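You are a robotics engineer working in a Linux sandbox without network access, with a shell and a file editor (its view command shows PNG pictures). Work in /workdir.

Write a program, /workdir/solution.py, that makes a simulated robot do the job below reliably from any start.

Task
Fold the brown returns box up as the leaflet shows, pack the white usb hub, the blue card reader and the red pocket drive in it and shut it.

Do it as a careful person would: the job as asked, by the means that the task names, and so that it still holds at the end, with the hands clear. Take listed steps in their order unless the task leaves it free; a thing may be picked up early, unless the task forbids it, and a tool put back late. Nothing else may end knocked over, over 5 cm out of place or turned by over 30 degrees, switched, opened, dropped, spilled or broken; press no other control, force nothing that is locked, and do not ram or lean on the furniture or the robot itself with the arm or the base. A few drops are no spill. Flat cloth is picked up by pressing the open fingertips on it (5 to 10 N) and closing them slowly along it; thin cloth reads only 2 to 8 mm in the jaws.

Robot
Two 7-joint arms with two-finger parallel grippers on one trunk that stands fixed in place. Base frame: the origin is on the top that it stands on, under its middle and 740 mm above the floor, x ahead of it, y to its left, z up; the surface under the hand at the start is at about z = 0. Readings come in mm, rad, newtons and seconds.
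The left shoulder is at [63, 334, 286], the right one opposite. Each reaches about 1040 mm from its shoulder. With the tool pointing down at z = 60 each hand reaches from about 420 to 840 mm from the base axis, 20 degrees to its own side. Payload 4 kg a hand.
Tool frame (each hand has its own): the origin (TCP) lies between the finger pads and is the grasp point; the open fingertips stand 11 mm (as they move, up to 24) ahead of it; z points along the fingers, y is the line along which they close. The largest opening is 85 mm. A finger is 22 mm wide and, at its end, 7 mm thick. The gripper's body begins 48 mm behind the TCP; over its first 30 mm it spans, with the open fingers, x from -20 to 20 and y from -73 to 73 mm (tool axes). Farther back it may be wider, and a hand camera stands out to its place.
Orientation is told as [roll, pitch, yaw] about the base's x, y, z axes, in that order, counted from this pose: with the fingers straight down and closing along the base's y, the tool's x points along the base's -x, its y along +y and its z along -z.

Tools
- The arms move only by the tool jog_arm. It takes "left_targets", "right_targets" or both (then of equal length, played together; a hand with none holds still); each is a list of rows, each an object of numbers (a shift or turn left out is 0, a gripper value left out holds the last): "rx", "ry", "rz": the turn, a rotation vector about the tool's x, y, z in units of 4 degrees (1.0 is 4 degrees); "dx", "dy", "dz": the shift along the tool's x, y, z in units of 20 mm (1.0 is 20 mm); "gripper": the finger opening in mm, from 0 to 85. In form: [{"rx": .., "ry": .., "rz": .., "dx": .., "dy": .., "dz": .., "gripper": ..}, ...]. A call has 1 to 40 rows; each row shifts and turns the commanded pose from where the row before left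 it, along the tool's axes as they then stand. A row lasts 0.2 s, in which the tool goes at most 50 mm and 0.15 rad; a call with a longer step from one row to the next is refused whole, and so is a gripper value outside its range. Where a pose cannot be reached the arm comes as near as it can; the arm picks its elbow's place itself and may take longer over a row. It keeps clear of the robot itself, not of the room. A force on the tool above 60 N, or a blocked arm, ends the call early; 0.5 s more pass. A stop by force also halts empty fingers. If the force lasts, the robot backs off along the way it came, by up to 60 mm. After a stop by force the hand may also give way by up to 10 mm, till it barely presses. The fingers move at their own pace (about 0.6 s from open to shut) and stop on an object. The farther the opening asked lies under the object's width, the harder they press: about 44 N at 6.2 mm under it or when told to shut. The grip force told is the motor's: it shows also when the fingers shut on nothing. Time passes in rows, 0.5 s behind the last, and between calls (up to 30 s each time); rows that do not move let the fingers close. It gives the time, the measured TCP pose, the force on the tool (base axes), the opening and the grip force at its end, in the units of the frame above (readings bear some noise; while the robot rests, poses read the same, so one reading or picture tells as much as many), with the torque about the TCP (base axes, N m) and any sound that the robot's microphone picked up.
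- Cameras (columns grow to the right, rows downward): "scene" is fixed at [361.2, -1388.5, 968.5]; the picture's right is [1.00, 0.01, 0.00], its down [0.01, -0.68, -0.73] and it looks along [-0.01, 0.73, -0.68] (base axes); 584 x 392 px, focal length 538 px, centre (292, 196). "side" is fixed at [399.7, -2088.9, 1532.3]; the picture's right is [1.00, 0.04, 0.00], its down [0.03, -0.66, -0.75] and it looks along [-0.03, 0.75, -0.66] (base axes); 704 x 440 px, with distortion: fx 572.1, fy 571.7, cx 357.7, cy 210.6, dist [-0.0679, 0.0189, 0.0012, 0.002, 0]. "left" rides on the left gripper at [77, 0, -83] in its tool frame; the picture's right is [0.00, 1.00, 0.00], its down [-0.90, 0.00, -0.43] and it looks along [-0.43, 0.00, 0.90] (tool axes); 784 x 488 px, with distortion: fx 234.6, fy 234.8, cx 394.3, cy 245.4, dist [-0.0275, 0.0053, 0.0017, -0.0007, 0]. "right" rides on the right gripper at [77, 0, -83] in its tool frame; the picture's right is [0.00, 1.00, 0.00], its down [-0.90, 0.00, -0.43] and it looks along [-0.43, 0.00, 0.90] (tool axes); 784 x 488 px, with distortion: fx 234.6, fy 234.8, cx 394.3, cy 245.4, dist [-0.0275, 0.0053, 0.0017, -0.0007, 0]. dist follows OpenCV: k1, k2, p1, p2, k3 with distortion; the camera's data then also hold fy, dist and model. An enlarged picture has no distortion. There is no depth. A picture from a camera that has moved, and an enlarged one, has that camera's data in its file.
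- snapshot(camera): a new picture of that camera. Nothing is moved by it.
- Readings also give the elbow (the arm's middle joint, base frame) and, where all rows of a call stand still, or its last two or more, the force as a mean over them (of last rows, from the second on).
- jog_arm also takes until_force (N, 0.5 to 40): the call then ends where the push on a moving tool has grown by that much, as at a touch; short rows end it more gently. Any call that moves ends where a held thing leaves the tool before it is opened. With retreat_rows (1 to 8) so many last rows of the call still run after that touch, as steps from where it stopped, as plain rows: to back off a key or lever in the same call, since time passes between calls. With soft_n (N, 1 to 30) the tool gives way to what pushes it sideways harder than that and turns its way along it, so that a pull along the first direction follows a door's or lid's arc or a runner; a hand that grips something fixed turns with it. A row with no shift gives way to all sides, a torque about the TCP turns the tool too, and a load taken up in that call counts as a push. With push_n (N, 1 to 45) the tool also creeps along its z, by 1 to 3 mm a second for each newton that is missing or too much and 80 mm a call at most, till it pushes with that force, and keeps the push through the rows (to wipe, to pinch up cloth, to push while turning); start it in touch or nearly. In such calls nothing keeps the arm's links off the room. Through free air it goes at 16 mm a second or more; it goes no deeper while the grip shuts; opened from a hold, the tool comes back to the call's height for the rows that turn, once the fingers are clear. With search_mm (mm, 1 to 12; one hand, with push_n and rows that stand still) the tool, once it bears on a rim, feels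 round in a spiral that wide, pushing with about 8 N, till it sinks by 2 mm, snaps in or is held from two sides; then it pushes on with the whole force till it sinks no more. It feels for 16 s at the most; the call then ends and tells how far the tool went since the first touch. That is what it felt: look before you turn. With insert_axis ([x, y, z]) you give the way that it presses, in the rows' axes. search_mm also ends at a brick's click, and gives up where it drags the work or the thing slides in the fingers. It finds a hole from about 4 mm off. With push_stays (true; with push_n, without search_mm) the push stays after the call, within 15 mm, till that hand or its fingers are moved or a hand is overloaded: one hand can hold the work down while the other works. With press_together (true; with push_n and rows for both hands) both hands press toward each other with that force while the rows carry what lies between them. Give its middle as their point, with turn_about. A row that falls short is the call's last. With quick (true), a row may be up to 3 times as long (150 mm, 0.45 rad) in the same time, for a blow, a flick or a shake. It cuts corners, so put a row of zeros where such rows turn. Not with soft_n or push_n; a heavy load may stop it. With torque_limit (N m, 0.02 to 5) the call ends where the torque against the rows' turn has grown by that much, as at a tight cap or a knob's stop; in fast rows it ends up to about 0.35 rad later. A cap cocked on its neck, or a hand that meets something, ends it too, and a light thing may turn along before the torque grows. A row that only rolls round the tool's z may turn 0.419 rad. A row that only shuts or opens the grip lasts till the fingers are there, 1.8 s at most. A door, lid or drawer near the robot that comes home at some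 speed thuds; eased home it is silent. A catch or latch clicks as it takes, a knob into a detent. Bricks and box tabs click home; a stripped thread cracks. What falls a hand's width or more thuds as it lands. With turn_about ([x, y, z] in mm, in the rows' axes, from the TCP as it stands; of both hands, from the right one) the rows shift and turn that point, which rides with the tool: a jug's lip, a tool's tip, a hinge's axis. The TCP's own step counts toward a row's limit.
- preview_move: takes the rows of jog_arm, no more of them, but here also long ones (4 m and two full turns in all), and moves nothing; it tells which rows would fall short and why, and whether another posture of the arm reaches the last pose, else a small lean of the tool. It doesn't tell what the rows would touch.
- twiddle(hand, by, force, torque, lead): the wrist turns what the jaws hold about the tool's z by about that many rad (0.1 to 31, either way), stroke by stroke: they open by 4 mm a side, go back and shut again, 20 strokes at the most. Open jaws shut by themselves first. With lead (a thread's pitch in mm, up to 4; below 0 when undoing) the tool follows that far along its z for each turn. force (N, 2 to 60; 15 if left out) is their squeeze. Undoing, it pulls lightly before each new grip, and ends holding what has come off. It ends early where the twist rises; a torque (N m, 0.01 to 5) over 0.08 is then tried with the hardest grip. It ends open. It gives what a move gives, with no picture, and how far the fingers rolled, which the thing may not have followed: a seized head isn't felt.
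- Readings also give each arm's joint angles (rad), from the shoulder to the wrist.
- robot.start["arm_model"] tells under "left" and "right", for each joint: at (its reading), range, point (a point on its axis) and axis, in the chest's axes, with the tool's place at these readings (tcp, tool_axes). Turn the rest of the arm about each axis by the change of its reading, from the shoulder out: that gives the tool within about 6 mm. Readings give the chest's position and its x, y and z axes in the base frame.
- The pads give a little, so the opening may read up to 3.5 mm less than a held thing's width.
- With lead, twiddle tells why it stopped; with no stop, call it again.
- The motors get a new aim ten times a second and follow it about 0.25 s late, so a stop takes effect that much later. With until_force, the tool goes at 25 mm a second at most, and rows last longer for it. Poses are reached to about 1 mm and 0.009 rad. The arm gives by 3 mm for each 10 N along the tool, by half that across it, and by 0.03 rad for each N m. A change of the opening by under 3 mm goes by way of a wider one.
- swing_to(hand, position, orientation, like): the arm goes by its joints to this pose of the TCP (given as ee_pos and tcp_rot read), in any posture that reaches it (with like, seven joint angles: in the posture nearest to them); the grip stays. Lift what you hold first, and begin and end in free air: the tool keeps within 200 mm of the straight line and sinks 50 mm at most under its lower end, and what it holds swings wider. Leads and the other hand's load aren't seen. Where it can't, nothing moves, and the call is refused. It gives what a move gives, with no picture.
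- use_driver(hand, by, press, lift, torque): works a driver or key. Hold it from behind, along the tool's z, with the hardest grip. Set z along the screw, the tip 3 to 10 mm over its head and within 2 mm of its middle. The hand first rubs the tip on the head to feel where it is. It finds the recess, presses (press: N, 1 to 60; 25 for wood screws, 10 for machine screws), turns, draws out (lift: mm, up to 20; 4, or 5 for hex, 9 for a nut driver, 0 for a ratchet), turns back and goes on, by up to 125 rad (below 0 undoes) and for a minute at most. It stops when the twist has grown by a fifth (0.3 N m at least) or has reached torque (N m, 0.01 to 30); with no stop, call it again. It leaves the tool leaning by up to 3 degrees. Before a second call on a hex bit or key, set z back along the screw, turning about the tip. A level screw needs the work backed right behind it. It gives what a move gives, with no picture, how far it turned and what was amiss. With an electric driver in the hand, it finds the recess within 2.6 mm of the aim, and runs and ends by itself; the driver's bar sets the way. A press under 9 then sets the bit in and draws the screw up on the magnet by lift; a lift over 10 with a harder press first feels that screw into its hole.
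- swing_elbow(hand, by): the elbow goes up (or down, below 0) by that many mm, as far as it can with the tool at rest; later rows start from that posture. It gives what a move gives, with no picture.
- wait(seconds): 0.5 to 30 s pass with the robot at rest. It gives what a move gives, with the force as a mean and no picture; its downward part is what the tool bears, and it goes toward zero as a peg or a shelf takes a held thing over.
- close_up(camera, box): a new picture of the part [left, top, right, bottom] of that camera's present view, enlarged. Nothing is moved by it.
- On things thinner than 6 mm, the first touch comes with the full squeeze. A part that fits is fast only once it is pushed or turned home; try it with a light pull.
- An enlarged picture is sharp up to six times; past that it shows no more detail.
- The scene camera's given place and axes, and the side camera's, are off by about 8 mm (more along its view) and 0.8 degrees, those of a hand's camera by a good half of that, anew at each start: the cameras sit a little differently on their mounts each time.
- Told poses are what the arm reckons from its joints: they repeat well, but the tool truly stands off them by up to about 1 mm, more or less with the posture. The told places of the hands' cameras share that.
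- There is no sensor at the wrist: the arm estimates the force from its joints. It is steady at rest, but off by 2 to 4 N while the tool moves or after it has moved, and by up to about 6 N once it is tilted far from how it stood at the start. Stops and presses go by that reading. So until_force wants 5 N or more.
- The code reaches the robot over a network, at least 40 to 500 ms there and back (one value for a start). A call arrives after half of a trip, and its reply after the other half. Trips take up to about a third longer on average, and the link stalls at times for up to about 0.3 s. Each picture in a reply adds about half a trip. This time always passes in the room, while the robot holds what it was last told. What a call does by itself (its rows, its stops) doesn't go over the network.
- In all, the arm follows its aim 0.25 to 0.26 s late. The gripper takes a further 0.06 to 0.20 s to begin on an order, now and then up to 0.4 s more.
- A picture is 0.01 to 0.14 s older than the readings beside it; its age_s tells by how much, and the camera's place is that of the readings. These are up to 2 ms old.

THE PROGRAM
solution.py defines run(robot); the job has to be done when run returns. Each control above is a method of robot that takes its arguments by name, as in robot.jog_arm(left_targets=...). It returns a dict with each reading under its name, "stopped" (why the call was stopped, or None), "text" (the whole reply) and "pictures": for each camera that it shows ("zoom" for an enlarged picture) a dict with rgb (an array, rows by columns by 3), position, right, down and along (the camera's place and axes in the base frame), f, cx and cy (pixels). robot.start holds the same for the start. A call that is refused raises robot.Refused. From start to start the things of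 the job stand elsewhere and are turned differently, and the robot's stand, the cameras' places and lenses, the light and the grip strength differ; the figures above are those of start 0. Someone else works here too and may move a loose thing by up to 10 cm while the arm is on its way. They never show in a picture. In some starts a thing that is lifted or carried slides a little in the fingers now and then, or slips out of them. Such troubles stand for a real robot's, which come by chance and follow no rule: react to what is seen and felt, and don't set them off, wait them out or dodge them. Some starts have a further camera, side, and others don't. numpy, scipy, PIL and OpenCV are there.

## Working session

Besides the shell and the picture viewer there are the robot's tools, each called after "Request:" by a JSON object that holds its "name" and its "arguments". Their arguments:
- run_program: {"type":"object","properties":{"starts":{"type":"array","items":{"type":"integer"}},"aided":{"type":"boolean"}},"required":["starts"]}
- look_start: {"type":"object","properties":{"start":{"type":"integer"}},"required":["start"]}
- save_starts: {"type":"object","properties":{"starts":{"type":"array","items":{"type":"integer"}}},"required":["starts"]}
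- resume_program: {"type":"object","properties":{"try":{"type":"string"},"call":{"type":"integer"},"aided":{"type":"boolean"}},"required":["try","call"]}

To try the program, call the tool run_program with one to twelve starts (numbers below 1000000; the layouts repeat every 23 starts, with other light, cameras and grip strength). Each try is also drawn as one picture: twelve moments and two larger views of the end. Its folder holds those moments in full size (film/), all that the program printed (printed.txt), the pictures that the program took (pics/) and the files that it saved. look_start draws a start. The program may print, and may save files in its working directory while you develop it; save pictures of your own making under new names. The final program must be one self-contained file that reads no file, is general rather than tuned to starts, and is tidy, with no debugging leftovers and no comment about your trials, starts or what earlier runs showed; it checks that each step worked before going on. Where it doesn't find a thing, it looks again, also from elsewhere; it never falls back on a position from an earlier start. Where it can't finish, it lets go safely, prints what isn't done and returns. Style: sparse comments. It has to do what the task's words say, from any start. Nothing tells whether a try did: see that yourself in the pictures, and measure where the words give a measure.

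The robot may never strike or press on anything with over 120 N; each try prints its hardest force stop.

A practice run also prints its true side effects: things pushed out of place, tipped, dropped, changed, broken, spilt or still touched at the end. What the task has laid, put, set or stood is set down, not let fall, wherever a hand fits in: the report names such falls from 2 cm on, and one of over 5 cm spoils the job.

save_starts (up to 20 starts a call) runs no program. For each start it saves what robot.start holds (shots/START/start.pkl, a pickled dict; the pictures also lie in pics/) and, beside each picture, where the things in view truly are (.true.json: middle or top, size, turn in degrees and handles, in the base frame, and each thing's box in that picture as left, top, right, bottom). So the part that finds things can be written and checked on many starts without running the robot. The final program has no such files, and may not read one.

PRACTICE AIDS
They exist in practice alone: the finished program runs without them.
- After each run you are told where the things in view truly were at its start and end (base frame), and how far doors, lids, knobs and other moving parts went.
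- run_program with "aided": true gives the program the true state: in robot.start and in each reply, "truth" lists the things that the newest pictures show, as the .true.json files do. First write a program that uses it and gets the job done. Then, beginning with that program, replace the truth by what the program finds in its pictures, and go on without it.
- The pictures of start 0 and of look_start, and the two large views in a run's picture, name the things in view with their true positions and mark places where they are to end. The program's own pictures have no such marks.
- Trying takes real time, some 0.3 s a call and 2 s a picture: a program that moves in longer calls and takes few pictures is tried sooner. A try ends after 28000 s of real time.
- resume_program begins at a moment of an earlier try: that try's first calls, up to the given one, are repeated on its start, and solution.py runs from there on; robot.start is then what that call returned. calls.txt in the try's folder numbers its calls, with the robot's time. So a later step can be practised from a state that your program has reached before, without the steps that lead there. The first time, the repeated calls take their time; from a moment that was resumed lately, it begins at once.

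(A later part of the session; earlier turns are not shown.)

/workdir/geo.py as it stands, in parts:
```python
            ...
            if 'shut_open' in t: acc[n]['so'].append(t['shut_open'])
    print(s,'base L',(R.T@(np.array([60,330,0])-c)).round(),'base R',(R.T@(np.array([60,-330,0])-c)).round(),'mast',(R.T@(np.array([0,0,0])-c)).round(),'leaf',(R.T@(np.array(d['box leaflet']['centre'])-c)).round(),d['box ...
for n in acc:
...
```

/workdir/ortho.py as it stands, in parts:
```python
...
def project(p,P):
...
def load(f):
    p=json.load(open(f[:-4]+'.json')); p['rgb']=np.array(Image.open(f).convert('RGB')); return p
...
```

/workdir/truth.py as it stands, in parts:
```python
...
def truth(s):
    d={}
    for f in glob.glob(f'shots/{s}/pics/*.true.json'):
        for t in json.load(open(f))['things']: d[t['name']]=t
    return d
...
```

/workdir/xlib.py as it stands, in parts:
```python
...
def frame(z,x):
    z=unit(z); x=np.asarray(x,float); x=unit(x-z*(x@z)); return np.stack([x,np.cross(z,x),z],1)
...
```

View /workdir/v/m.png

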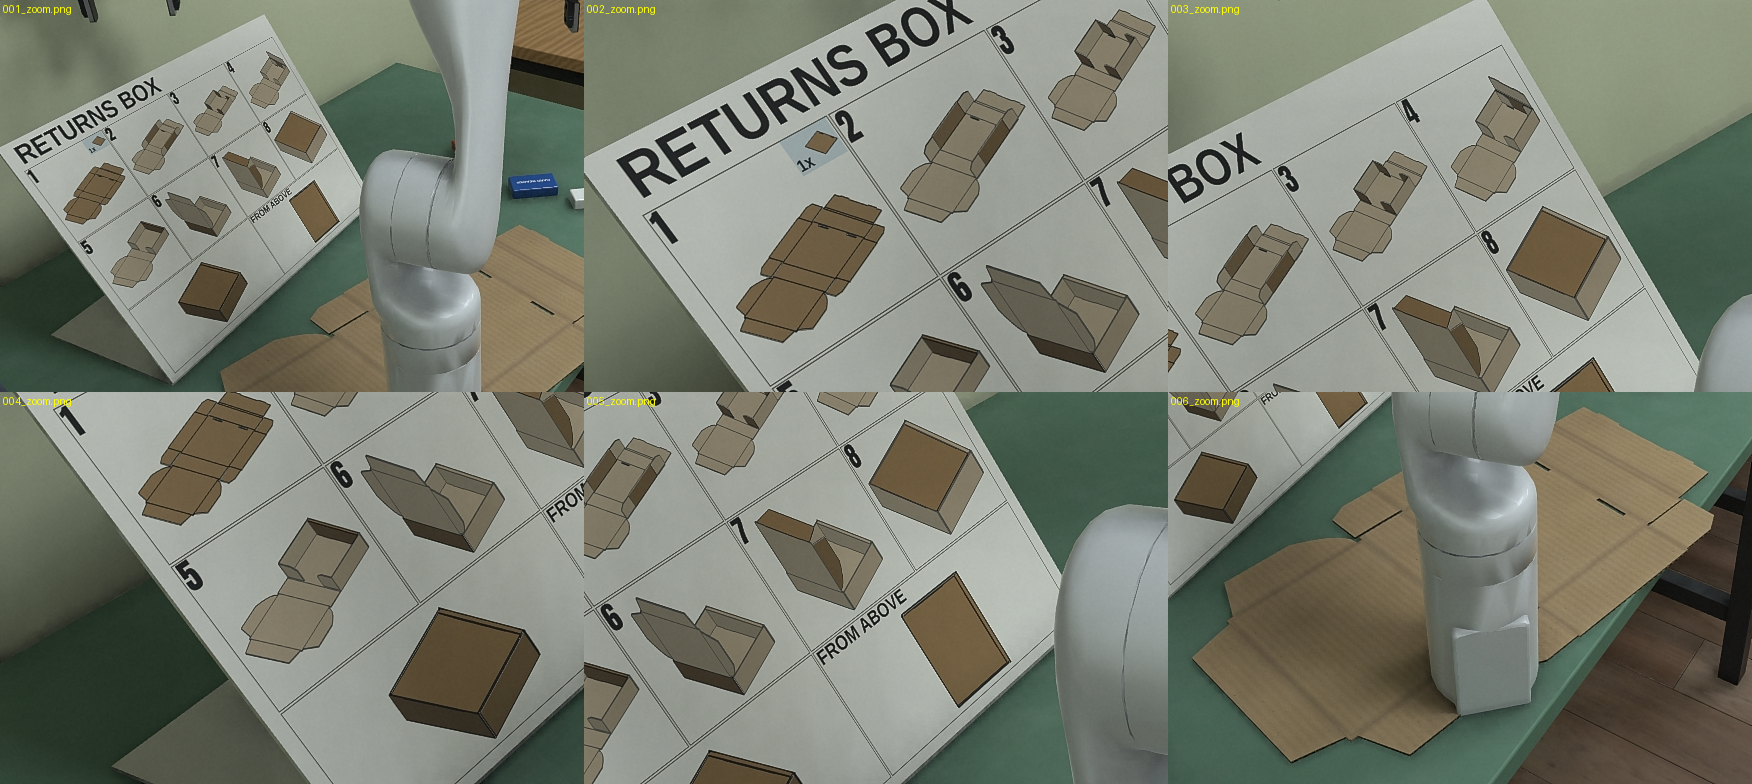

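```bash
cd /workdir; cat > t.py <<'E'
import pickle,numpy as np
np.set_printoptions(precision=3,suppress=True,linewidth=200)
st=pickle.load(open('shots/22/start.pkl','rb'))
print([k for k in st])
for h in('left','right'):
    m=st['arm_model'][h]
    for k in m: print(h,k,np.array(m[k]).tolist())
for s in range(23):
    st=pickle.load(open(f'shots/{s}/start.pkl','rb'))
    print(s,st['arm_model']['left']['point'][0],st['arm_model']['right']['point'][0],st['chest position'],st['left_ee_pos'],st['right_ee_pos'],st['left_tcp_rot'],st['right_tcp_rot'])
E
python3 t.py; cat runs/013_start22/solution.py | sed -n '/^def run/,$p'; cat runs/013_start22/printed.txt | cut -c1-250
```

```text
['stopped', 'text', 'time', 'left_ee_pos', 'left_tcp_rot', 'left_ft_force', 'left_ft_torque', 'left_opening', 'left_finger_force', 'left_joint angles', 'left_elbow', 'right_ee_pos', 'right_tcp_rot', 'right_ft_force', 'right_ft_torque', 'right_opening', 'right_finger_force', 'right_joint angles', 'right_elbow', 'chest position', 'chest axes', 'pictures', 'arm_model']
left at [0.62186, 0.74089, 0.00698, 0.67108, -0.00471, 1.72927, 2.52392]
left range [[-3.05433, 3.05433], [-2.19911, 2.19911], [-3.05433, 3.05433], [0.03491, 2.53073], [-3.05433, 3.05433], [-2.04204, 2.04204], [-3.05433, 3.05433]]
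left point [[60.0, 330.0, -128.3], [63.1, 334.4, 0.0], [182.2, 256.8, 155.3], [294.0, 168.9, 310.5], [458.1, 44.6, 343.5], [543.2, -16.1, 360.2], [543.2, -16.3, 192.8]]
left axis [[0.0, 0.0, -1.0], [0.5826, 0.8128, 0.0], [0.5485, -0.3932, 0.7379], [0.5784, 0.8158, 0.0047], [0.8051, -0.5717, 0.1583], [0.579, 0.8153, 0.0], [0.0004, -0.0002, -1.0]]
left slides [False, False, False, False, False, False, False]
left tcp [543.3, -16.4, 50.7]
left tool_axes [[-1.0, -0.0003, -0.0004], [-0.0003, 1.0, -0.0002], [0.0004, -0.0002, -1.0]]
right at [-0.29618, 0.45745, 0.43598, 1.42244, -0.19443, 1.30376, -2.39826]
right range [[-3.05433, 3.05433], [-2.19911, 2.19911], [-3.05433, 3.05433], [0.03491, 2.53073], [-3.05433, 3.05433], [-2.04204, 2.04204], [-3.05433, 3.05433]]
right point [[60.0, -330.0, -128.3], [58.4, -335.1, 0.0], [145.4, -368.4, 188.8], [238.3, -390.6, 376.3], [390.3, -522.0, 320.3], [465.6, -591.0, 292.4], [465.8, -591.0, 124.9]]
right axis [[0.0, 0.0, 1.0], [0.2918, 0.9565, 0.0], [-0.4224, 0.1289, -0.8972], [0.6269, 0.7564, -0.1865], [-0.7099, 0.6532, 0.2633], [0.6771, 0.7359, -0.0002], [-0.0003, 0.0005, 1.0]]
right slides [False, False, False, False, False, False, False]
right tcp [465.8, -591.1, -17.1]
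right tool_axes [[-1.0, 0.0004, -0.0003], [0.0004, 1.0, -0.0005], [0.0003, -0.0005, -1.0]]
0 [60.0, 330.0, -128.3] [60.0, -330.0, -128.3] [0.0, 0.2, 285.8] [374.5, -35.4, 275.8] [504.3, -526.4, 286.7] [0.0, 0.0, 0.0] [0.0, -0.002, 0.0]
1 [60.0, 330.0, -128.3] [60.0, -330.0, -128.3] [-0.0, -0.1, 285.8] [543.4, 6.1, 326.8] [427.6, -443.1, 337.3] [0.0, 0.002, 0.0] [0.0, 0.0, 0.0]
2 [60.0, 330.0, -128.3] [60.0, -330.0, -128.3] [-0.0, 0.1, 285.7] [540.5, -54.4, 314.9] [421.3, -623.8, 294.3] [0.0, -0.002, 0.0] [0.0, 0.0, 0.0]
3 [60.0, 330.0, -128.3] [60.0, -330.0, -128.3] [0.0, -0.0, 285.8] [453.2, -77.6, 341.6] [319.3, -484.7, 262.2] [0.0, 0.0, 0.0] [0.0, 0.0, 0.0]
4 [60.0, 330.0, -128.3] [60.0, -330.0, -128.3] [-0.2, 0.1, 285.7] [548.7, 304.4, 239.1] [442.9, -120.6, 297.8] [0.002, 0.0, 0.002] [0.0, 0.0, 0.004]
5 [60.0, 330.0, -128.3] [60.0, -330.0, -128.3] [0.1, 0.1, 285.7] [436.5, 144.7, 277.9] [437.5, -141.7, 336.4] [0.0, 0.0, 0.0] [0.0, 0.0, -0.002]
6 [60.0, 330.0, -128.3] [60.0, -330.0, -128.3] [0.1, -0.1, 285.9] [542.5, -27.7, 330.2] [442.2, -646.8, 245.2] [0.0, 0.0, 0.0] [0.0, 0.0, 0.0]
7 [60.0, 330.0, -128.3] [60.0, -330.0, -128.3] [0.1, 0.2, 285.7] [371.9, -58.0, 243.6] [430.5, -459.4, 324.0] [0.0, 0.0, 0.002] [0.0, 0.0, 0.0]
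8 [60.0, 330.0, -128.3] [60.0, -330.0, -128.3] [-0.1, -0.1, 285.6] [426.4, 172.6, 318.2] [477.8, -258.7, 242.6] [0.0, 0.0, 0.002] [0.0, 0.0, 0.0]
9 [60.0, 330.0, -128.3] [60.0, -330.0, -128.3] [0.2, -0.0, 285.6] [513.2, 360.1, 242.3] [453.6, -75.4, 336.4] [0.0, 0.0, -0.002] [0.0, 0.0, 0.0]
10 [60.0, 330.0, -128.3] [60.0, -330.0, -128.3] [-0.1, -0.0, 285.9] [440.7, 130.9, 296.3] [485.7, -242.9, 280.8] [0.0, -0.002, 0.002] [0.0, 0.002, 0.002]
11 [60.0, 330.0, -128.3] [60.0, -330.0, -128.3] [0.0, -0.2, 285.7] [542.5, -28.7, 293.0] [438.9, -473.1, 264.2] [0.0, 0.0, 0.0] [0.0, -0.002, 0.0]
12 [60.0, 330.0, -128.3] [60.0, -330.0, -128.3] [0.1, -0.1, 285.6] [543.2, -17.3, 292.3] [441.2, -488.6, 257.8] [0.0, 0.0, 0.0] [-0.002, -0.002, 0.0]
13 [60.0, 330.0, -128.3] [60.0, -330.0, -128.3] [-0.0, -0.0, 285.7] [376.6, -1.7, 233.7] [405.7, -520.3, 283.9] [0.002, 0.0, 0.002] [0.0, 0.0, 0.0]
14 [60.0, 330.0, -128.3] [60.0, -330.0, -128.3] [-0.0, 0.1, 285.9] [506.6, 195.8, 267.1] [421.3, -186.6, 322.8] [0.0, 0.002, -0.002] [0.0, -0.002, -0.002]
15 [60.0, 330.0, -128.3] [60.0, -330.0, -128.3] [-0.0, -0.3, 285.9] [541.3, -47.2, 282.8] [456.9, -523.9, 253.4] [0.0, -0.002, 0.002] [-0.002, -0.002, 0.0]
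16 [60.0, 330.0, -128.3] [60.0, -330.0, -128.3] [0.0, 0.0, 285.9] [427.3, 170.1, 275.2] [501.8, -208.2, 282.9] [0.0, 0.0, 0.0] [0.0, -0.002, 0.0]
17 [60.0, 330.0, -128.3] [60.0, -330.0, -128.3] [0.0, -0.0, 285.9] [374.3, -42.7, 278.9] [461.7, -549.9, 254.9] [0.0, 0.0, 0.0] [0.0, -0.002, 0.002]
18 [60.0, 330.0, -128.3] [60.0, -330.0, -128.3] [0.1, -0.0, 285.9] [540.9, -50.5, 316.5] [418.9, -466.4, 267.8] [0.0, 0.0, 0.0] [0.0, -0.002, 0.0]
19 [60.0, 330.0, -128.3] [60.0, -330.0, -128.3] [0.1, 0.1, 285.8] [452.7, -80.3, 334.2] [499.6, -596.5, 252.8] [0.0, 0.0, 0.0] [-0.002, 0.0, 0.0]
20 [60.0, 330.0, -128.3] [60.0, -330.0, -128.3] [-0.2, -0.1, 285.8] [375.6, -25.5, 340.9] [402.2, -510.5, 293.2] [0.0, 0.0, 0.002] [0.0, 0.0, 0.0]
21 [60.0, 330.0, -128.3] [60.0, -330.0, -128.3] [0.0, -0.1, 285.9] [427.4, 169.4, 275.7] [491.0, -232.4, 307.0] [0.0, 0.0, 0.0] [0.002, -0.002, -0.002]
22 [60.0, 330.0, -128.3] [60.0, -330.0, -128.3] [-0.0, 0.2, 286.0] [543.3, -16.2, 336.4] [465.9, -590.9, 268.5] [0.0, 0.0, 0.0] [0.0, 0.0, 0.0]
def run(robot):
    x=X(robot); c,B=np.array([245,-306,0.]),rotz(44)
    W=lambda *v:c+B@np.array(v,float)
    D=lambda *v:B@np.array(v,float)
    f,h='left','right'
    RR=frame(-Z,D(-1,0,0))
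    def rep(): print('   ',*[str(B.T@(x.pose(k)[0]-c))+str(B.T@x.force(k)) for k in(f,h)])
    def look(): x.snap(f);x.angles()
    x.go(h,[(*x.cmd[h],0,8)],push_n=25,push_stays=True)
    g=40; A=[11,23,tipz(g)]; Bf=[11,-23,tipz(g)]
    def P(X_,z,yaw=0,roll=0,tilt=0,loc=A,Y=-27,n=None):
        R=rotv(D(0,1,0),tilt)@rotv(D(1,0,0),roll)@rotz(yaw)@RR
        return (at(W(X_,Y,z),R,loc),R,g)+((n,) if n else ())
    x.go(f,[P(160,8,4),P(160,8,4,n=3),P(160,1.3,4),P(152,1.3,4),P(143,1.3,4)],step=3); rep()
    x.go(f,[P(142.5,9.3,4,8,n=8)]); rep(); look()
    x.go(f,[P(140,9.3,-3,8,n=6)]); rep()
    x.go(f,[P(143,9.3,-8,8,n=4)]); rep(); look()
    x.go(f,[P(140,20,-8,8,20,n=8),P(135,30,0,0,25,n=8)]); rep(); look()
#1 r t16 [ 262.3 -371.9   26. ] err [ 0.  0. -1.] 0.4deg F [ 0.8 -6.  23.2] op 0.0 33.0 
#2 l t20 [ 395.8 -229.6   24. ] err [4.7 3.7 0.3] 0.6deg F [ 2.5  5.1 -1.2] op 40.0 0.5 
    [161.5 -49.8  24. ][ 5.3  1.9 -1.2] [-33.3 -59.4  26. ][-3.3 -5.1 22.7]
#3 l t22 [ 397.  -232.    27.2] err [ 4.3  3.7 -1.2] 0.7deg F [ 4.4  4.6 -1.6] op 39.5 0.1 
    [160.7 -52.4  27.2][ 6.4  0.3 -1.6] [-33.3 -59.3  26. ][-3.9 -5.1 22.8]
    [244.0, -306.0, 2.0] 44.0 tilt 0 {'right side': 6.8}
#5 l t25 [ 397.4 -233.9   25.9] err [ 7.5  6.5 -2.3] 1.1deg F [ 6.7  5.9 -3.5] op 39.5 0.1 
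    [159.7 -54.   25.9][ 8.9 -0.4 -3.5] [-33.8 -59.1  26. ][-5.  -4.8 25.1]
#6 l t26 [ 399.6 -233.6   26.9] err [ 8.6  6.7 -1.2] 1.5deg F [ 6.  9. -3.] op 39.5 0.1 
    [161.5 -55.3  26.9][10.6  2.3 -3. ] [-33.9 -58.9  25.9][-5.5 -5.4 25.3]
    [244.0, -306.0, 2.0] 44.0 tilt 0 {'right side': 6.4}
#8 l t31 [ 392.8 -233.6   43.4] err [ 2.   1.1 -2.2] 0.5deg F [ 1.3  2.5 -3.6] op 40.0 0.0 
    [156.6 -50.6  43.4][ 2.7  0.9 -3.6] [-34.1 -58.7  25.9][-6.4 -5.2 25.5]
    [244.0, -306.0, 2.0] 44.0 tilt 0 {'right side': 36.1}
```

```bash
mkdir -p /workdir/src; cd /workdir; cat > src/a_geom.py <<'E'
import numpy as np
import cv2
from scipy.optimize import least_squares
from scipy.spatial.transform import Rotation as Rot

HANDS = ('left', 'right')
EX, EY, EZ = np.eye(3)
TOOL_DOWN = np.diag([-1., 1., -1.])


class Failed(Exception):
    pass


def unit(v):
    v = np.asarray(v, float)
    return v / np.linalg.norm(v, axis=-1, keepdims=True)


def rigid(R, p):
    T = np.eye(4)
    T[:3, :3], T[:3, 3] = R, p
    return T


def shift(x=0., y=0., z=0.):
    return rigid(np.eye(3), (x, y, z))


def turn(axis, deg, about=(0., 0., 0.)):
    R = cv2.Rodrigues(unit(axis) * np.radians(deg))[0]
    return rigid(R, about - R @ np.asarray(about, float))


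def flat(x, y, yaw):
    return shift(x, y) @ turn(EZ, yaw)


def yaw_of(T):
    return np.degrees(np.arctan2(T[1, 0], T[0, 0]))


def apply(T, P):
    return np.asarray(P, float) @ T[:3, :3].T + T[:3, 3]


def inv(T):
    return rigid(T[:3, :3].T, -T[:3, :3].T @ T[:3, 3])


def tool(p, z, x):
    z = unit(z)
    x = unit(np.asarray(x, float) - z * (z @ np.asarray(x, float)))
    return rigid(np.stack([x, np.cross(z, x), z], 1), p)


def apart(A, B):
    return np.linalg.norm(B[:3, 3] - A[:3, 3]), Rot.from_matrix(A[:3, :3].T @ B[:3, :3]).magnitude()


def between(A, B, n):
    spin = Rot.from_matrix(A[:3, :3].T @ B[:3, :3]).as_rotvec()
    return [rigid(A[:3, :3] @ cv2.Rodrigues(spin * t)[0], A[:3, 3] + (B[:3, 3] - A[:3, 3]) * t)
            for t in np.arange(1, n + 1) / n]


def tip(opening):
    """How far the fingertips stand ahead of the TCP."""
    return np.sqrt(57.5 ** 2 - (37 - (85.4 - opening) / 2) ** 2) - 33.3


def segment_distance(P, a, b):
    a, d = np.asarray(a, float), np.subtract(b, a)
    t = np.clip((P - a) @ d / (d @ d), 0, 1)
    return np.linalg.norm(P - a - t[..., None] * d, axis=-1)
E
cat > src/b_arm.py <<'E'


def hand_spheres(opening):
    """Rows of x, y, z, radius in the tool frame."""
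    half, ahead = opening / 2, tip(opening)
    balls = [(0, 0, -70, 30), (0, 0, -110, 43), (0, 0, -150, 45), (0, 0, -195, 47), (0, 0, -240, 47),
             (85, 0, -97, 22), (55, 0, -108, 14), (-45, 0, -105, 30), (56, -24, -168, 26), (56, 24, -168, 26)]
    for s in (-1, 1):
        balls += [(0, s * (half + 4), ahead - 13, 12), (0, s * (half + 12), ahead - 40, 19),
                  (0, s * (34 + .22 * opening), -48, 23)]
    return np.array(balls, float)


class Arm:
    LINKS = [(1, 3, t, 50) for t in (0, .17, .34, .5, .67, .84, 1)] + \
            [(3, 5, t, 47) for t in (.2, .4, .6, .8, 1)] + [(0, 1, t, 48) for t in (-1.1, -.6, 0, .5)]

    def __init__(self, model, chest):
        self.at = np.array(model['at'])
        self.low, self.high = np.array(model['range']).T
        self.points = np.array(model['point'] + [model['tcp']]) + chest
        self.axes = unit(model['axis'])
        self.tool_axes = Rot.from_matrix(np.array(model['tool_axes']).T).as_matrix()
        self.skew = np.array([np.cross(np.eye(3), a) for a in self.axes])
        self.skew2 = self.skew @ self.skew
        self.base = self.points[0] * (1, 1, 0)

    def forward(self, q):
        d = (q - self.at)[..., None, None]
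        E = np.eye(3) + np.sin(d) * self.skew + (1 - np.cos(d)) * self.skew2
        P, A, R = np.empty((len(q), 8, 3)), np.empty((len(q), 7, 3)), np.eye(3)
        P[:, 0] = self.points[0]
        for i in range(7):
            A[:, i] = R @ self.axes[i]
            R = R @ E[:, i]
            P[:, i + 1] = P[:, i] + R @ (self.points[i + 1] - self.points[i])
        return P, A, R @ self.tool_axes

    def inverse(self, q, T, steps):
        """Least joint motion to the poses T, as the arm's own control does it; the last joint is left free."""
        q, miss, live = q.copy(), np.zeros(len(q)), np.arange(len(q))
        low, high = np.append(self.low[:6] + .08, -99), np.append(self.high[:6] - .08, 99)
        for _ in range(steps):
            P, A, R = self.forward(q[live])
            e = np.hstack([(T[live, :3, 3] - P[:, 7]) / 300,
                           Rot.from_matrix(T[live, :3, :3] @ R.transpose(0, 2, 1)).as_rotvec()])
            miss[live] = np.linalg.norm(e, axis=1)
            go = miss[live] > 3e-3
            live, P, A, e = live[go], P[go], A[go], e[go]
            if not len(live):
                break
            e /= np.maximum(1, miss[live] / .6)[:, None]
            J = np.concatenate([np.cross(A, P[:, 7:] - P[:, :7]) / 300, A], 2)
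            dq = J @ np.linalg.solve(J.transpose(0, 2, 1) @ J + 2e-3 * np.eye(6), e[..., None])
            q[live] = np.clip(q[live] + dq[..., 0], low, high)
        return q, miss

    def seed(self, T, swivel):
        wrist = T[:, :3, 3] - 310 * T[:, :3, 2] - self.base
        sense = self.axes[0, 2]
        q = np.tile([0, .6, 0, 1.4, 0, 1.1, 0], (len(T), 1))
        q[:, 0] = sense * (np.arctan2(wrist[:, 1], wrist[:, 0]) + swivel * .7)
        q[:, 2], q[:, 4] = -sense * swivel, sense * swivel * .5
        for _ in range(2):
            _, A, R = self.forward(q)
            x, want = R[:, :, 0], T[:, :3, 0]
            q[:, 6] += np.arctan2(np.sum(np.cross(x, want) * A[:, 6], 1), np.sum(x * want, 1))
        return q

    def follow(self, paths, swivel=0., start=None):
        """Joint angles along paths (n, steps, 4, 4), and the room that each leaves to the joints' ends."""
        q = self.seed(paths[:, 0], swivel) if start is None else np.tile(start, (len(paths), 1))
        Q, alive = np.zeros(paths.shape[:2] + (7,)), np.ones(len(paths), bool)
        for i in range(paths.shape[1]):
            if alive.any():
                q[alive], miss = self.inverse(q[alive], paths[alive, i], 8 if i else 25)
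                alive[alive] = miss < .01
            Q[:, i] = q
        if start is None:
            Q[..., 6] -= np.round((Q[..., 6].max(1) + Q[..., 6].min(1)) / (4 * np.pi))[:, None] * 2 * np.pi
        room = np.minimum(Q - self.low - (0, 0, 0, .25, 0, 0, 0), self.high - Q).min((1, 2))
        return Q, np.where(alive, room, -9)

    def spheres(self, q, opening):
        """Centres (..., k, 3) and radii (k) of the balls that stand for the hand and the arm."""
        P, _, R = self.forward(q.reshape(-1, 7))
        balls = hand_spheres(opening)
        hand = P[:, 7:] + balls[:, :3] @ R.transpose(0, 2, 1)
        links = np.stack([P[:, a] + t * (P[:, b] - P[:, a]) for a, b, t, _ in self.LINKS], 1)
        centres = np.concatenate([hand, links], 1)
        return centres.reshape(q.shape[:-1] + (-1, 3)), np.append(balls[:, 3], [l[3] for l in self.LINKS])


MAST = [((0, 0, 0), (0, 0, 60), 56), ((-115, 0, 85), (55, 0, 85), 45), ((0, 0, 60), (0, 0, 650), 30),
        ((0, -40, 690), (0, 40, 690), 70)]


def leaflet_distance(P, frame):
    x, y, z = np.moveaxis(apply(inv(frame), P), -1, 0)
    across = np.stack([y, z], -1)
    side = np.minimum(segment_distance(across, (-97, 0), (92, 265)), segment_distance(across, (97, 0), (92, 265)))
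    side = np.where((y < 97) & (z < (y + 97) * 1.4), 0, side)
    return np.hypot(np.maximum(np.abs(x) - 210, 0), side)
E
cat > t.py <<'E'
exec(open('src/a_geom.py').read()+open('src/b_arm.py').read())
import pickle; from ortho import project; from truth import truth; from PIL import Image
out=[]
for s,cam in((5,'scene'),(9,'scene'),(3,'scene'),(10,'scene'),(1,'side'),(22,'side')):
    st=pickle.load(open(f'shots/{s}/start.pkl','rb')); p=st['pictures'][cam]
    im=cv2.resize(p['rgb'],None,fx=1.5,fy=1.5)
    def ball(c,r,col):
        u,v=project(p,c); z=(c-p['position'])@np.array(p['along'])
        cv2.circle(im,(int(u*1.5),int(v*1.5)),int(r*p['f']/z*1.5),col,1)
    for h in HANDS:
        a=Arm(st['arm_model'][h],st['chest position']); C,r=a.spheres(np.array([st[h+'_joint angles']]),85)
        for c,rr in zip(C[0],r): ball(c,rr,(255,0,0))
    for a,b,r in MAST:
        for t in np.linspace(0,1,5): ball(np.array(a)+t*np.subtract(b,a),r,(255,255,0))
    l=truth(s)['box leaflet']; F=flat(*l['centre'][:2],l['yaw'])
    for sx in(-210,210):
        u,v=project(p,apply(F,[(sx,-97,0),(sx,92,265),(sx,97,0)])); cv2.polylines(im,[(np.stack([u,v],1)*1.5).astype('i4')],True,(0,255,255))
    out.append(im[:588,:876] if cam=='scene' else im[:588,90:966])
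Image.fromarray(np.vstack([np.hstack(out[i:i+2]) for i in(0,2,4)])).save('v/m.png')
E
python3 t.py
```

```text
(no output)
```

View /workdir/v/m.png

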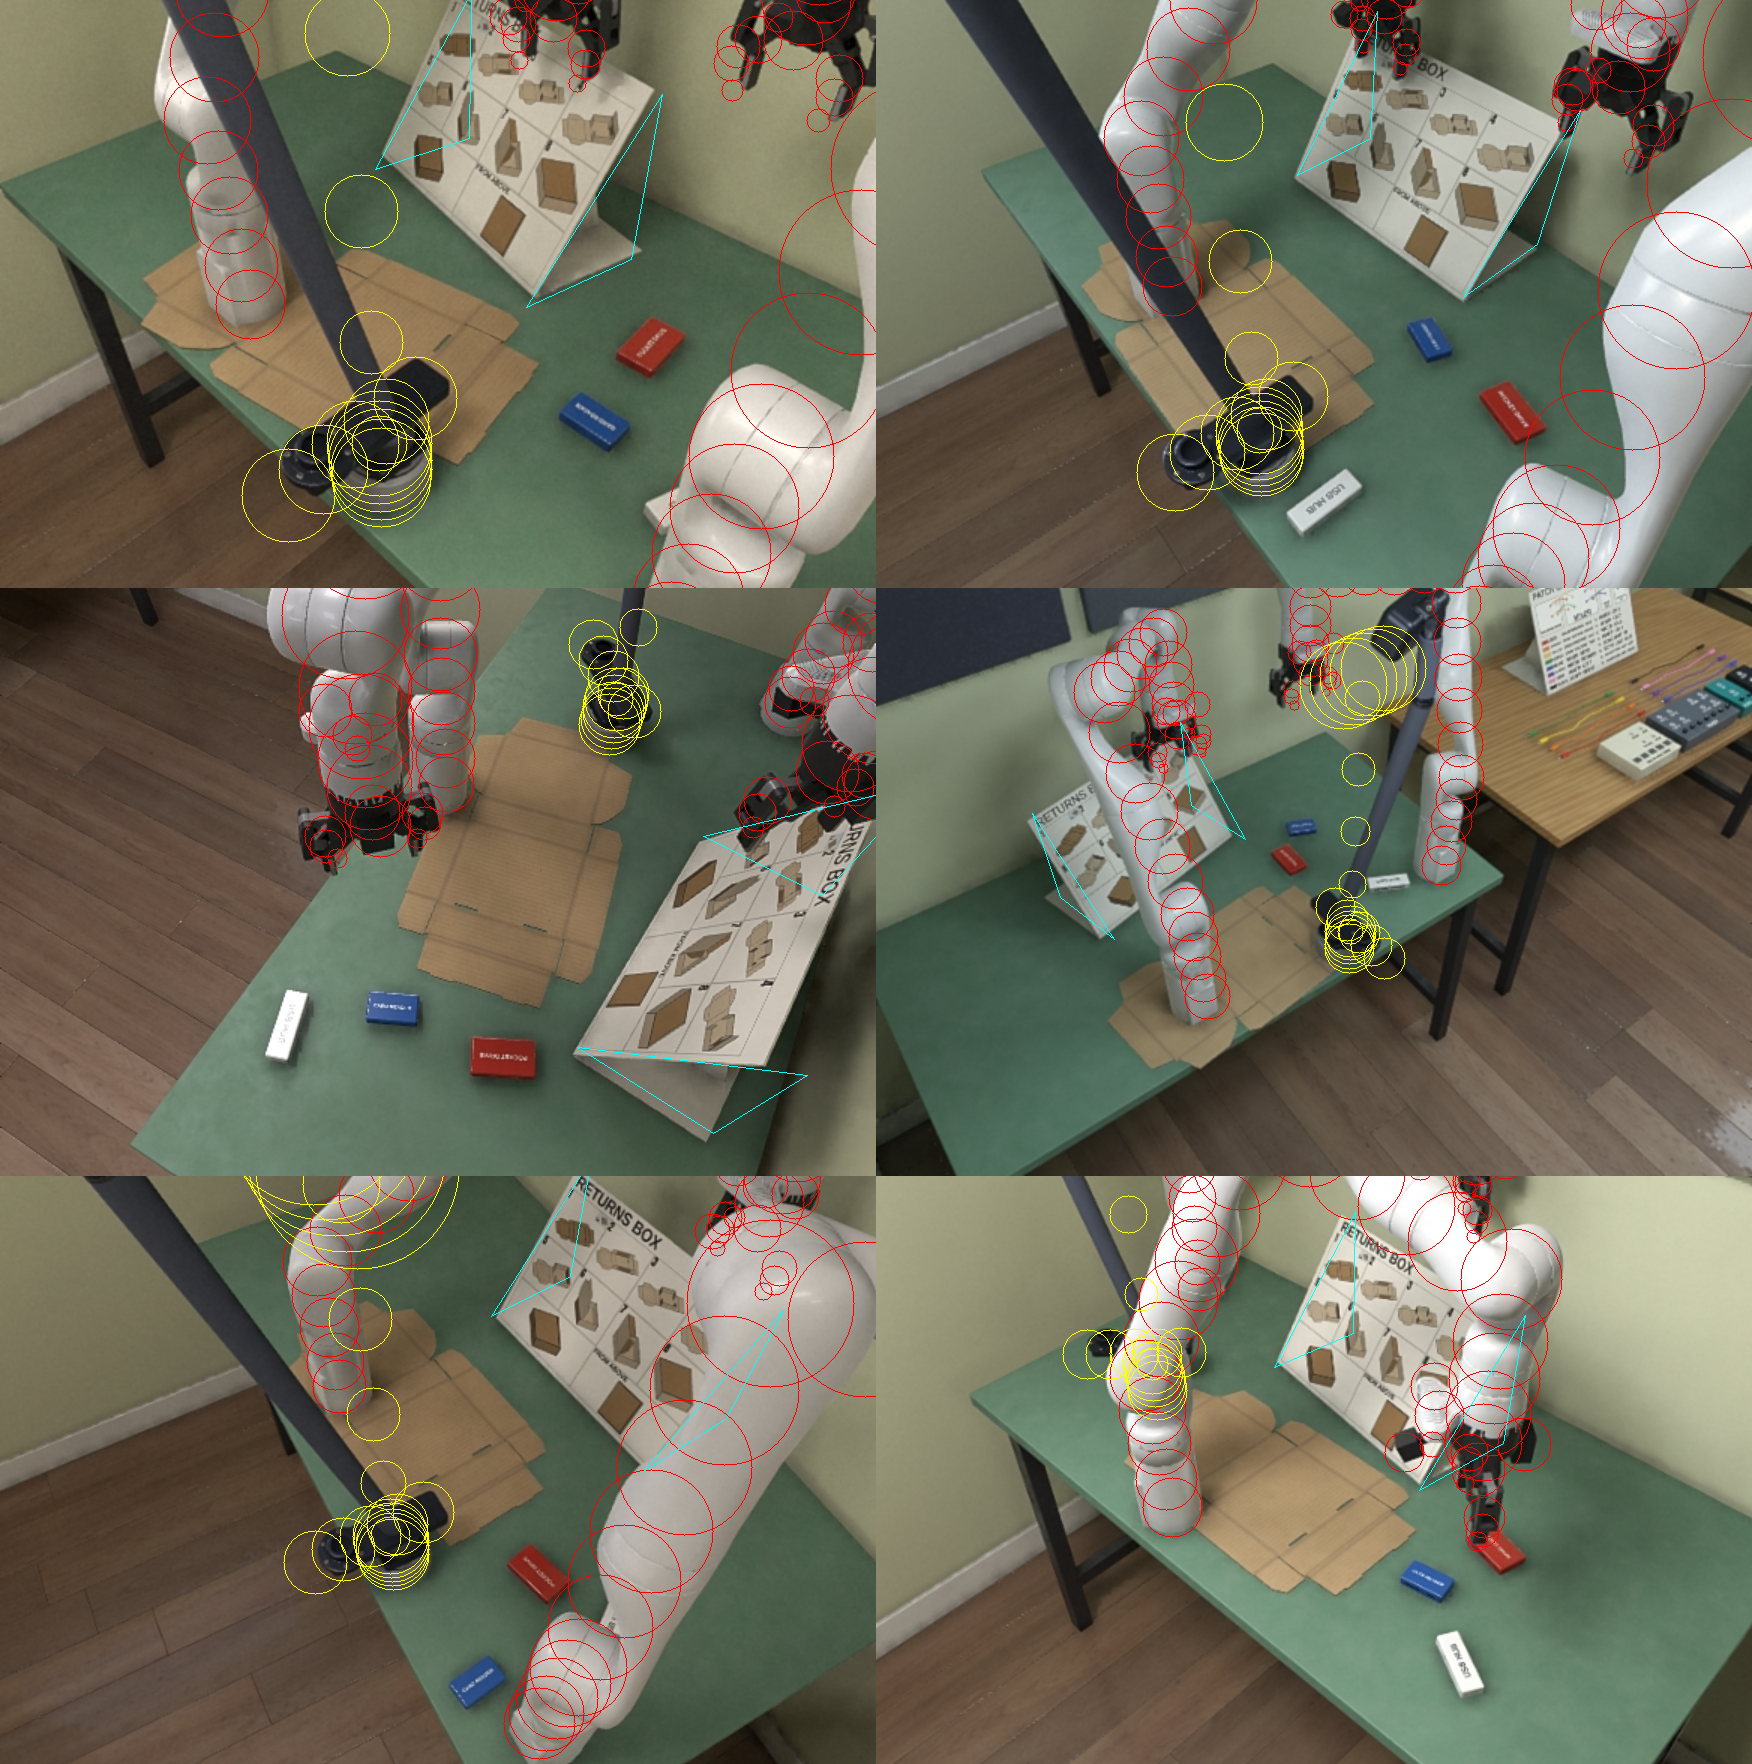

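```bash
cd /workdir; python3 - <<'E'
s=open('src/b_arm.py').read()
s=s.replace("""MAST = [((0, 0, 0), (0, 0, 60), 56), ((-115, 0, 85), (55, 0, 85), 45), ((0, 0, 60), (0, 0, 650), 30),
        ((0, -40, 690), (0, 40, 690), 70)]""","""MAST = [((0, 0, 0), (0, 0, 50), 52), ((-100, 0, 85), (50, 0, 85), 42), ((0, 0, 100), (-130, 0, 700), 30),
        ((-110, -30, 730), (-110, 30, 730), 65)]""")
s=s.replace("(92, 265)","(60, 265)").replace("* 1.4), 0","* 1.69), 0")
open('src/b_arm.py','w').write(s)
E
cat > src/c_blank.py <<'E'


BOARD = 3.


def mirrored(points, s):
    return [(s * x, y) for x, y in points]


def symmetric(half):
    return half + mirrored(half[::-1], -1)


def make_panels():
    """name: parent, a point of the crease, the way outward, outline; all in the flat blank."""
    panels = {
        'base': (None, (0, 0), (0, 1), symmetric([(96.5, -81.5), (96.5, 81.5)])),
        'front': ('base', (0, -81.5), (0, -1), symmetric([(96.5, -81.5), (96.5, -134.5)])),
        'rim': ('front', (0, -134.5), (0, -1), symmetric([(96.5, -134.5), (96.5, -141.2)])),
        'inner': ('rim', (0, -141.2), (0, -1), symmetric([(94, -141.2), (94, -193.4)])),
        'back': ('base', (0, 81.5), (0, 1), symmetric([(96.5, 81.5), (96.5, 134.6)])),
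        'lid': ('back', (0, 134.6), (0, 1), symmetric([(92, 134.6), (92, 287.8)])),
        'flap': ('lid', (0, 287.8), (0, 1), symmetric([(90, 287.8), (90, 331.6)]))}
    for s in (-1, 1):
        panels['side', s] = ('base', (s * 96.5, 0), (s, 0),
                             mirrored([(96.5, -78), (150, -78), (150, 78), (96.5, 78)], s))
        panels['wing', s] = ('lid', (s * 92, 227), (s, 0),
                             mirrored([(92, 140), (133, 200), (133, 280), (92, 284)], s))
        for e in (-1, 1):
            panels['ear', s, e] = (('side', s), (s * 123, e * 78), (0, e),
                                   mirrored([(100, e * 78), (149, e * 78), (146, e * 137), (103, e * 137)], s))
    return panels


PANELS = make_panels()


def crease_turn(name, deg):
    _, point, out, _ = PANELS[name]
    return turn(np.cross((*out, 0), EZ), deg, (*point, BOARD / 2))


def panel_frame(name, folds):
    """Takes points of the flat blank to where that panel's points are with these folds."""
    if name == 'base':
        return np.eye(4)
    return panel_frame(PANELS[name][0], folds) @ crease_turn(name, folds.get(name, 0.))


def panel_distance(P, frame, name):
    outline = np.array(PANELS[name][3])
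    low, high = np.append(outline.min(0), 0), np.append(outline.max(0), BOARD)
    local = apply(inv(frame), P)
    return np.linalg.norm(local - np.clip(local, low, high), axis=-1)
E
cat > src/d_cell.py <<'E'


class Cell:
    """The robot, with what is known of the room around it."""

    def __init__(self, robot):
        self.robot = robot
        self.state = dict(robot.start)
        self.arms = {h: Arm(robot.start['arm_model'][h], robot.start['chest position']) for h in HANDS}
        self.aim = {h: self.pose(h) for h in HANDS}
        self.leaflet = None
        self.walls = []
        self.items = {}
        self.box, self.folds = None, {}

    def note(self, reply):
        self.state.update(reply)
        return reply

    def pose(self, hand):
        R = Rot.from_euler('xyz', self.state[hand + '_tcp_rot']).as_matrix() @ TOOL_DOWN
        return rigid(R, self.state[hand + '_ee_pos'])

    def joints(self, hand):
        return np.array(self.state[hand + '_joint angles'])

    def force(self, hand):
        return np.array(self.state[hand + '_ft_force'])

    def opening(self, hand):
        return self.state[hand + '_opening']

    def rows(self, hand, way, opening, pace):
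        rows, last = [], self.aim[hand]
        for T in way:
            length, angle = apart(last, T)
            for step in between(last, T, max(1, int(np.ceil(max(length / pace[0], angle / pace[1]))))):
                d = inv(last) @ step
                values = [*d[:3, 3] / 20, *np.degrees(Rot.from_matrix(d[:3, :3]).as_rotvec()) / 4]
                rows.append(dict(zip(('dx', 'dy', 'dz', 'rx', 'ry', 'rz'), map(float, values))))
                last = step
        if opening is not None:
            rows[0]['gripper'] = float(opening)
        return rows

    def move(self, hand, way, opening=None, pace=(30, .12), **options):
        """Takes the hand through the poses; tells why it stopped early, if it did."""
        rows = self.rows(hand, way, opening, pace)
        for i in range(0, len(rows), 40):
            reply = self.note(self.robot.jog_arm(**{hand + '_targets': rows[i:i + 40]}, **options))
            stopped = reply['stopped'] or ('out of reach' if 'out of reach' in reply['text'] else None)
            if stopped:
                break
        self.aim[hand] = self.pose(hand) if stopped or 'push_n' in options else way[-1]
        return stopped

    def grip(self, hand, opening):
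        self.move(hand, [self.aim[hand]], opening)
        return self.opening(hand)

    def wait(self, seconds):
        self.note(self.robot.wait(seconds=float(seconds)))

    def swing(self, hand, T, q):
        turned = Rot.from_matrix(T[:3, :3] @ TOOL_DOWN).as_euler('xyz')
        reply = self.note(self.robot.swing_to(hand=hand, position=T[:3, 3].tolist(), orientation=turned.tolist(),
                                              like=q.tolist()))
        self.aim[hand] = self.pose(hand) if reply['stopped'] else T
        return reply['stopped']

    def clearance(self, hand, Q, opening, panels=(), box=None):
        """Least gap between the arm at the joint angles Q (..., 7) and the room."""
        C, r = self.arms[hand].spheres(Q, opening)
        moving, bulk = slice(0, -4), (r > 20) & (np.arange(len(r)) < len(r) - 4)
        gaps = [(C[..., bulk, 2] - r[bulk]).min(-1) + 15]
        gaps += [(segment_distance(C[..., moving, :], a, b) - r[moving] - size).min(-1) for a, b, size in MAST]
        own = self.arms[hand].base
        gaps.append((segment_distance(C[..., :16, :], own, own + 290 * EZ) - r[:16] - 60).min(-1))
        gaps += [(offset - C[..., moving, :2] @ normal - r[moving]).min(-1) for normal, offset in self.walls]
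        if self.leaflet is not None:
            gaps.append((leaflet_distance(C, self.leaflet) - r).min(-1))
        for name in panels:
            frame = (self.box if box is None else box) @ panel_frame(name, self.folds)
            gaps.append((panel_distance(C[..., bulk, :], frame, name) - r[bulk]).min(-1) + 15)
        return np.min(gaps, 0)

    def mutual(self, hand, Q, opening, other_q, other_opening):
        C, r = self.arms[hand].spheres(Q, opening)
        D, s = self.arms[other(hand)].spheres(other_q, other_opening)
        far = np.sum(C * C, -1)[..., None] + np.sum(D * D, -1) - 2 * C @ D.T
        return (np.sqrt(np.maximum(far, 0)) - r[:, None] - s).min((-1, -2))

    def rate(self, hand, ways, opening, panels=(), box=None, swivels=(0, -.6, .6)):
        """Best posture for each way: its joint angles and its margin in mm."""
        paths = np.array(ways * len(swivels))
        Q, room = self.arms[hand].follow(paths, np.repeat(swivels, len(ways)))
        margin = np.minimum(room * 150, 40)
        good = margin > 0
        if good.any():
            margin[good] = np.minimum(margin[good], self.clearance(hand, Q[good], opening, panels, box).min(1))
        return Q, margin - np.repeat(np.abs(swivels), len(ways)) * 3


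def other(hand):
    return HANDS[hand == 'left']
E
cat > dev.py <<'E'


np.set_printoptions(precision=1,suppress=True,linewidth=200)
KEY={'front wall':'front','wall top':'rim','inner wall':'inner','back wall':'back','lid':'lid','tuck flap':'flap'}
for _s,_n in((1,'right'),(-1,'left')):
    KEY[_n+' side']=('side',_s);KEY[_n+' lid wing']=('wing',_s);KEY[_n+' front ear']=('ear',_s,-1);KEY[_n+' back ear']=('ear',_s,1)
def short(k): return k if isinstance(k,str) else k[0]+''.join('-+'[a>0] for a in k[1:])
class Dev:
    truth=None; loud=True
    def note(s,rep):
        super().note(rep); s.eat(rep)
        ex=[l for l in rep.get('text','').split('\n') if l and not l.startswith(('left_','right_','left joints','right joints','time','chest','stopped','truth','The picture','picture'))]
        if rep.get('stopped') or ex and 'pictures' not in rep: print('  #%d'%(s.robot._n-1),(rep.get('stopped') or '')[:90],' '.join(ex)[:260])
        return rep
    def eat(s,rep):
        if s.truth is None: s.truth={}
        t=rep.get('truth')
        if t:
            for a in (t['things'] if isinstance(t,dict) else t): s.truth[a['name'].replace('brown returns box ','')]=a
    def true_box(s):
        b=s.truth['brown returns box']; return flat(*b['centre'][:2],b['yaw'])
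    def true_folds(s): return {KEY.get(k,k):v['now'] for k,v in s.truth.items() if 'now' in v}
    def setup(s):
        s.eat(s.robot.start)
        l=s.truth.get('box leaflet')
        if l: s.leaflet=flat(*l['centre'][:2],l['yaw'])
    def tell(s,tag='',cam=None):
        if cam: s.note(s.robot.snapshot(camera=cam))
        b=s.truth['brown returns box']
        print('#%d t%.0f'%(s.robot._n-1,s.state['time']),tag,*(['box',b['centre'],b['yaw'],b['tilt'],' '.join('%s=%.0f'%(short(k),v) for k,v in s.true_folds().items() if abs(v)>.5)] if cam else []))
    def hand(s,h,tag=''):
        I=inv(s.box); T=I@s.pose(h); tp=apply(T,(0,0,tip(s.opening(h))))
        print('#%d t%.0f'%(s.robot._n-1,s.state['time']),tag,h[0],'tip',tp,'lag',apply(I,s.pose(h)[:3,3])-apply(I,s.aim[h][:3,3]),'F',I[:3,:3]@s.force(h),'op',s.opening(h))
    def zoom(s,cam,P,w):
        c=s.robot.start['pictures'].get(cam) or s.cams[cam]; d=apply(s.box,P)-c['position']; z=d@c['along']
        u=c['f']*(d@c['right'])/z+c['cx']; v=c['f']*(d@c['down'])/z+c['cy']; r=w*c['f']/z
        s.note(s.robot.close_up(camera=cam,box=[int(max(0,u-r*1.49)),int(max(0,v-r)),int(u+r*1.49),int(v+r)]))
E
cat > mk.sh <<'E'
#!/bin/bash
# mk.sh experiment.py : library + dev helpers + experiment -> solution.py
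cd /workdir; cat src/*.py dev.py $1 > solution.py
E
chmod +x mk.sh
cat > e1.py <<'E'
class X(Dev,Cell): pass
def run(robot):
    x=X(robot); x.setup(); x.box=x.true_box()
    import time
    for h,T in(('right',tool((600,-600,250),-EZ,(0,1,0))),('right',tool((600,-600,250),-EZ,(.2,-1,0))),('right',tool((400,-700,150),(.4,0,-1),(-1,0,0))),('left',tool((300,-200,200),(.2,-.6,-1),(0,-1,0)))):
      for k in ((0,1) if h=='right' else (0,)):
        t=time.time(); Q,m=x.rate(h,[[T]],85); print(m,time.time()-t)
        t0=x.state['time']
        try: x.swing(h,T,Q[k,0])
        except robot.Refused as e: print('refused',e)
        print(np.degrees(Q[k,0]),np.degrees(x.joints(h)),apart(T,x.pose(h)),x.state['time']-t0)
E
./mk.sh e1.py
```

```text
(no output)
```

Request:
{"name": "run_program", "arguments": {"starts": [22], "aided": true}}

```text
start 22: the program ran to its end; ended at 41 s after 7 calls; force stops 0; side effects: ret leaflet is still touched; picture: runs/022_start22/film.png
truly, at the start (base frame, mm): brown returns box middle [245.0, -306.0, 2.0], turned 44.0 degrees; white usb hub middle [475.0, -635.0, 9.0], turned 104.0 degrees; brown returns box inside top [244.0, -305.0, 3.0], turned 44.0 degrees; blue card reader middle [448.0, -490.0, 9.0], turned -36.0 degrees; red pocket drive middle [559.0, -428.0, 8.0], turned -60.0 degrees; box leaflet middle [420.0, -53.0, 133.0], turned -55.0 degrees; brown returns box inner wall middle [361.0, -427.0, 2.0], turned to -0.0 degrees (shut 90.0, open 0.0); brown returns box wall top middle [340.0, -405.0, 2.0], turned to -0.0 degrees (shut 90.0, open 0.0); brown returns box front wall middle [320.0, -384.0, 2.0], turned to -0.0 degrees (shut 90.0, open 0.0); brown returns box left front ear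 middle [231.0, -469.0, 2.0], turned to -0.0 degrees (shut 90.0, open 0.0); brown returns box right front ear middle [408.0, -298.0, 2.0], turned to -0.0 degrees (shut 90.0, open 0.0); brown returns box right side middle [333.0, -220.0, 2.0], turned to 0.0 degrees (shut 90.0, open 0.0)
truly, at the end (base frame, mm): brown returns box middle [111.0, -364.0, 2.0], turned 33.0 degrees; white usb hub middle [475.0, -635.0, 9.0], turned 104.0 degrees; brown returns box inside top [110.0, -362.0, 3.0], turned 33.0 degrees; blue card reader middle [448.0, -490.0, 9.0], turned -36.0 degrees; red pocket drive middle [559.0, -428.0, 8.0], turned -60.0 degrees; box leaflet middle [267.0, -157.0, 133.0], turned -57.0 degrees; brown returns box right side middle [215.0, -297.0, 2.0], turned to -0.0 degrees (shut 90.0, open 0.0); brown returns box right back ear middle [156.0, -207.0, 2.0], turned to 0.0 degrees (shut 90.0, open 0.0); brown returns box right front ear middle [273.0, -387.0, 2.0], turned to 0.0 degrees (shut 90.0, open 0.0); brown returns box inner wall middle [202.0, -504.0, 2.0], turned to 0.0 degrees (shut 90.0, open 0.0); brown returns box wall top middle [186.0, -480.0, 2.0], turned to 0.0 degrees (shut 90.0, open 0.0); brown returns box right lid wing middle [89.0, -122.0, 2.0], turned to 0.0 degrees (shut 90.0, open 0.0); brown returns box front wall middle [170.0, -455.0, 2.0], turned to -0.0 degrees (shut 90.0, open 0.0); brown returns box back wall middle [53.0, -273.0, 2.0], turned to -0.0 degrees (shut 90.0, open 0.0); brown returns box left front ear middle [66.0, -521.0, 2.0], turned to 0.0 degrees (shut 90.0, open 0.0); brown returns box lid middle [-3.0, -186.0, 2.0], turned to 0.0 degrees (shut 90.0, open 0.0)
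truly, parts that move: brown returns box inner wall turns from 90 (shut) to 0 (open) degrees: -0 at the start, -0 to -0 on the way, 0 at the end; brown returns box wall top turns from 90 (shut) to 0 (open) degrees: -0 at the start, -0 to -0 on the way, 0 at the end; brown returns box front wall turns from 90 (shut) to 0 (open) degrees: -0 at the start, -0 to -0 on the way, -0 at the end; brown returns box left front ear turns from 90 (shut) to 0 (open) degrees: -0 at the start, -0 to -0 on the way, 0 at the end; brown returns box right front ear turns from 90 (shut) to 0 (open) degrees: -0 at the start, -0 to -0 on the way, 0 at the end; brown returns box right side turns from 90 (shut) to 0 (open) degrees: 0 at the start, 0 to 0 on the way, -0 at the end; brown returns box left side turns from 90 (shut) to 0 (open) degrees: 0 at the start, 0 to 0 on the way, 0 at the end; brown returns box right back ear turns from 90 (shut) to 0 (open) degrees: 0 at the start, 0 to 0 on the way, 0 at the end
[40.  38.2 38.2] 0.00833582878112793
[-26.5  43.6   0.6  52.1  -0.4  84.2 116.9] [-26.3  43.7   0.9  51.8  -0.6  84.6 116.9] (np.float64(0.2449489742783619), 0.002334272627980925) 13.6
[40.  38.2 38.2] 0.004392385482788086
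[-14.2  45.1  31.   53.  -21.4  86.5 128.5] [-15.4  44.9  27.8  52.4 -19.3  86.4 127.1] (np.float64(0.5099019513592328), 0.003073111158523928) 2.200000000000001
[40.  38.2 38.2] 0.00543522834777832
[-26.5  43.6   0.6  52.1  -0.4  84.2 -51.8] [-25.8  43.8   2.4  51.7  -1.8  84.7 -51. ] (np.float64(0.4898979485566774), 0.0030061304790092746) 9.899999999999999
[40.  38.2 38.2] 0.005855083465576172
[-14.1  45.1  31.   53.  -21.4  86.5 -40.2] [-14.6  45.3  30.   52.2 -20.7  86.9 -40.7] (np.float64(0.14142135623732158), 0.0036104938893018273) 2.1999999999999993
[40.  38.2 38.2] 0.002227783203125
[ -69.    30.2  -14.5  103.9  -18.8   36.1 -108.6] [ -67.2   29.9  -11.8  104.   -21.3   36.5 -106.4] (np.float64(0.31622776601680197), 0.00249617879704781) 4.200000000000003
[40.  38.2 38.2] 0.0021543502807617188
[-47.5  29.4  16.2 104.9 -41.2  43.2 -89.3] [-46.7  29.5  17.2 104.7 -41.6  43.7 -89.2] (np.float64(0.4472135954999579), 0.003364536444490078) 2.1999999999999957
[40.  38.2 38.2] 0.006159543991088867
[ 59.1  25.5  -5.6 105.3  -6.4  17.4  35.2] [ 64.3  21.2   0.4 105.   -1.6  11.8  30.8] (np.float64(71.39677863881535), 0.1879131000315707) 6.5
```

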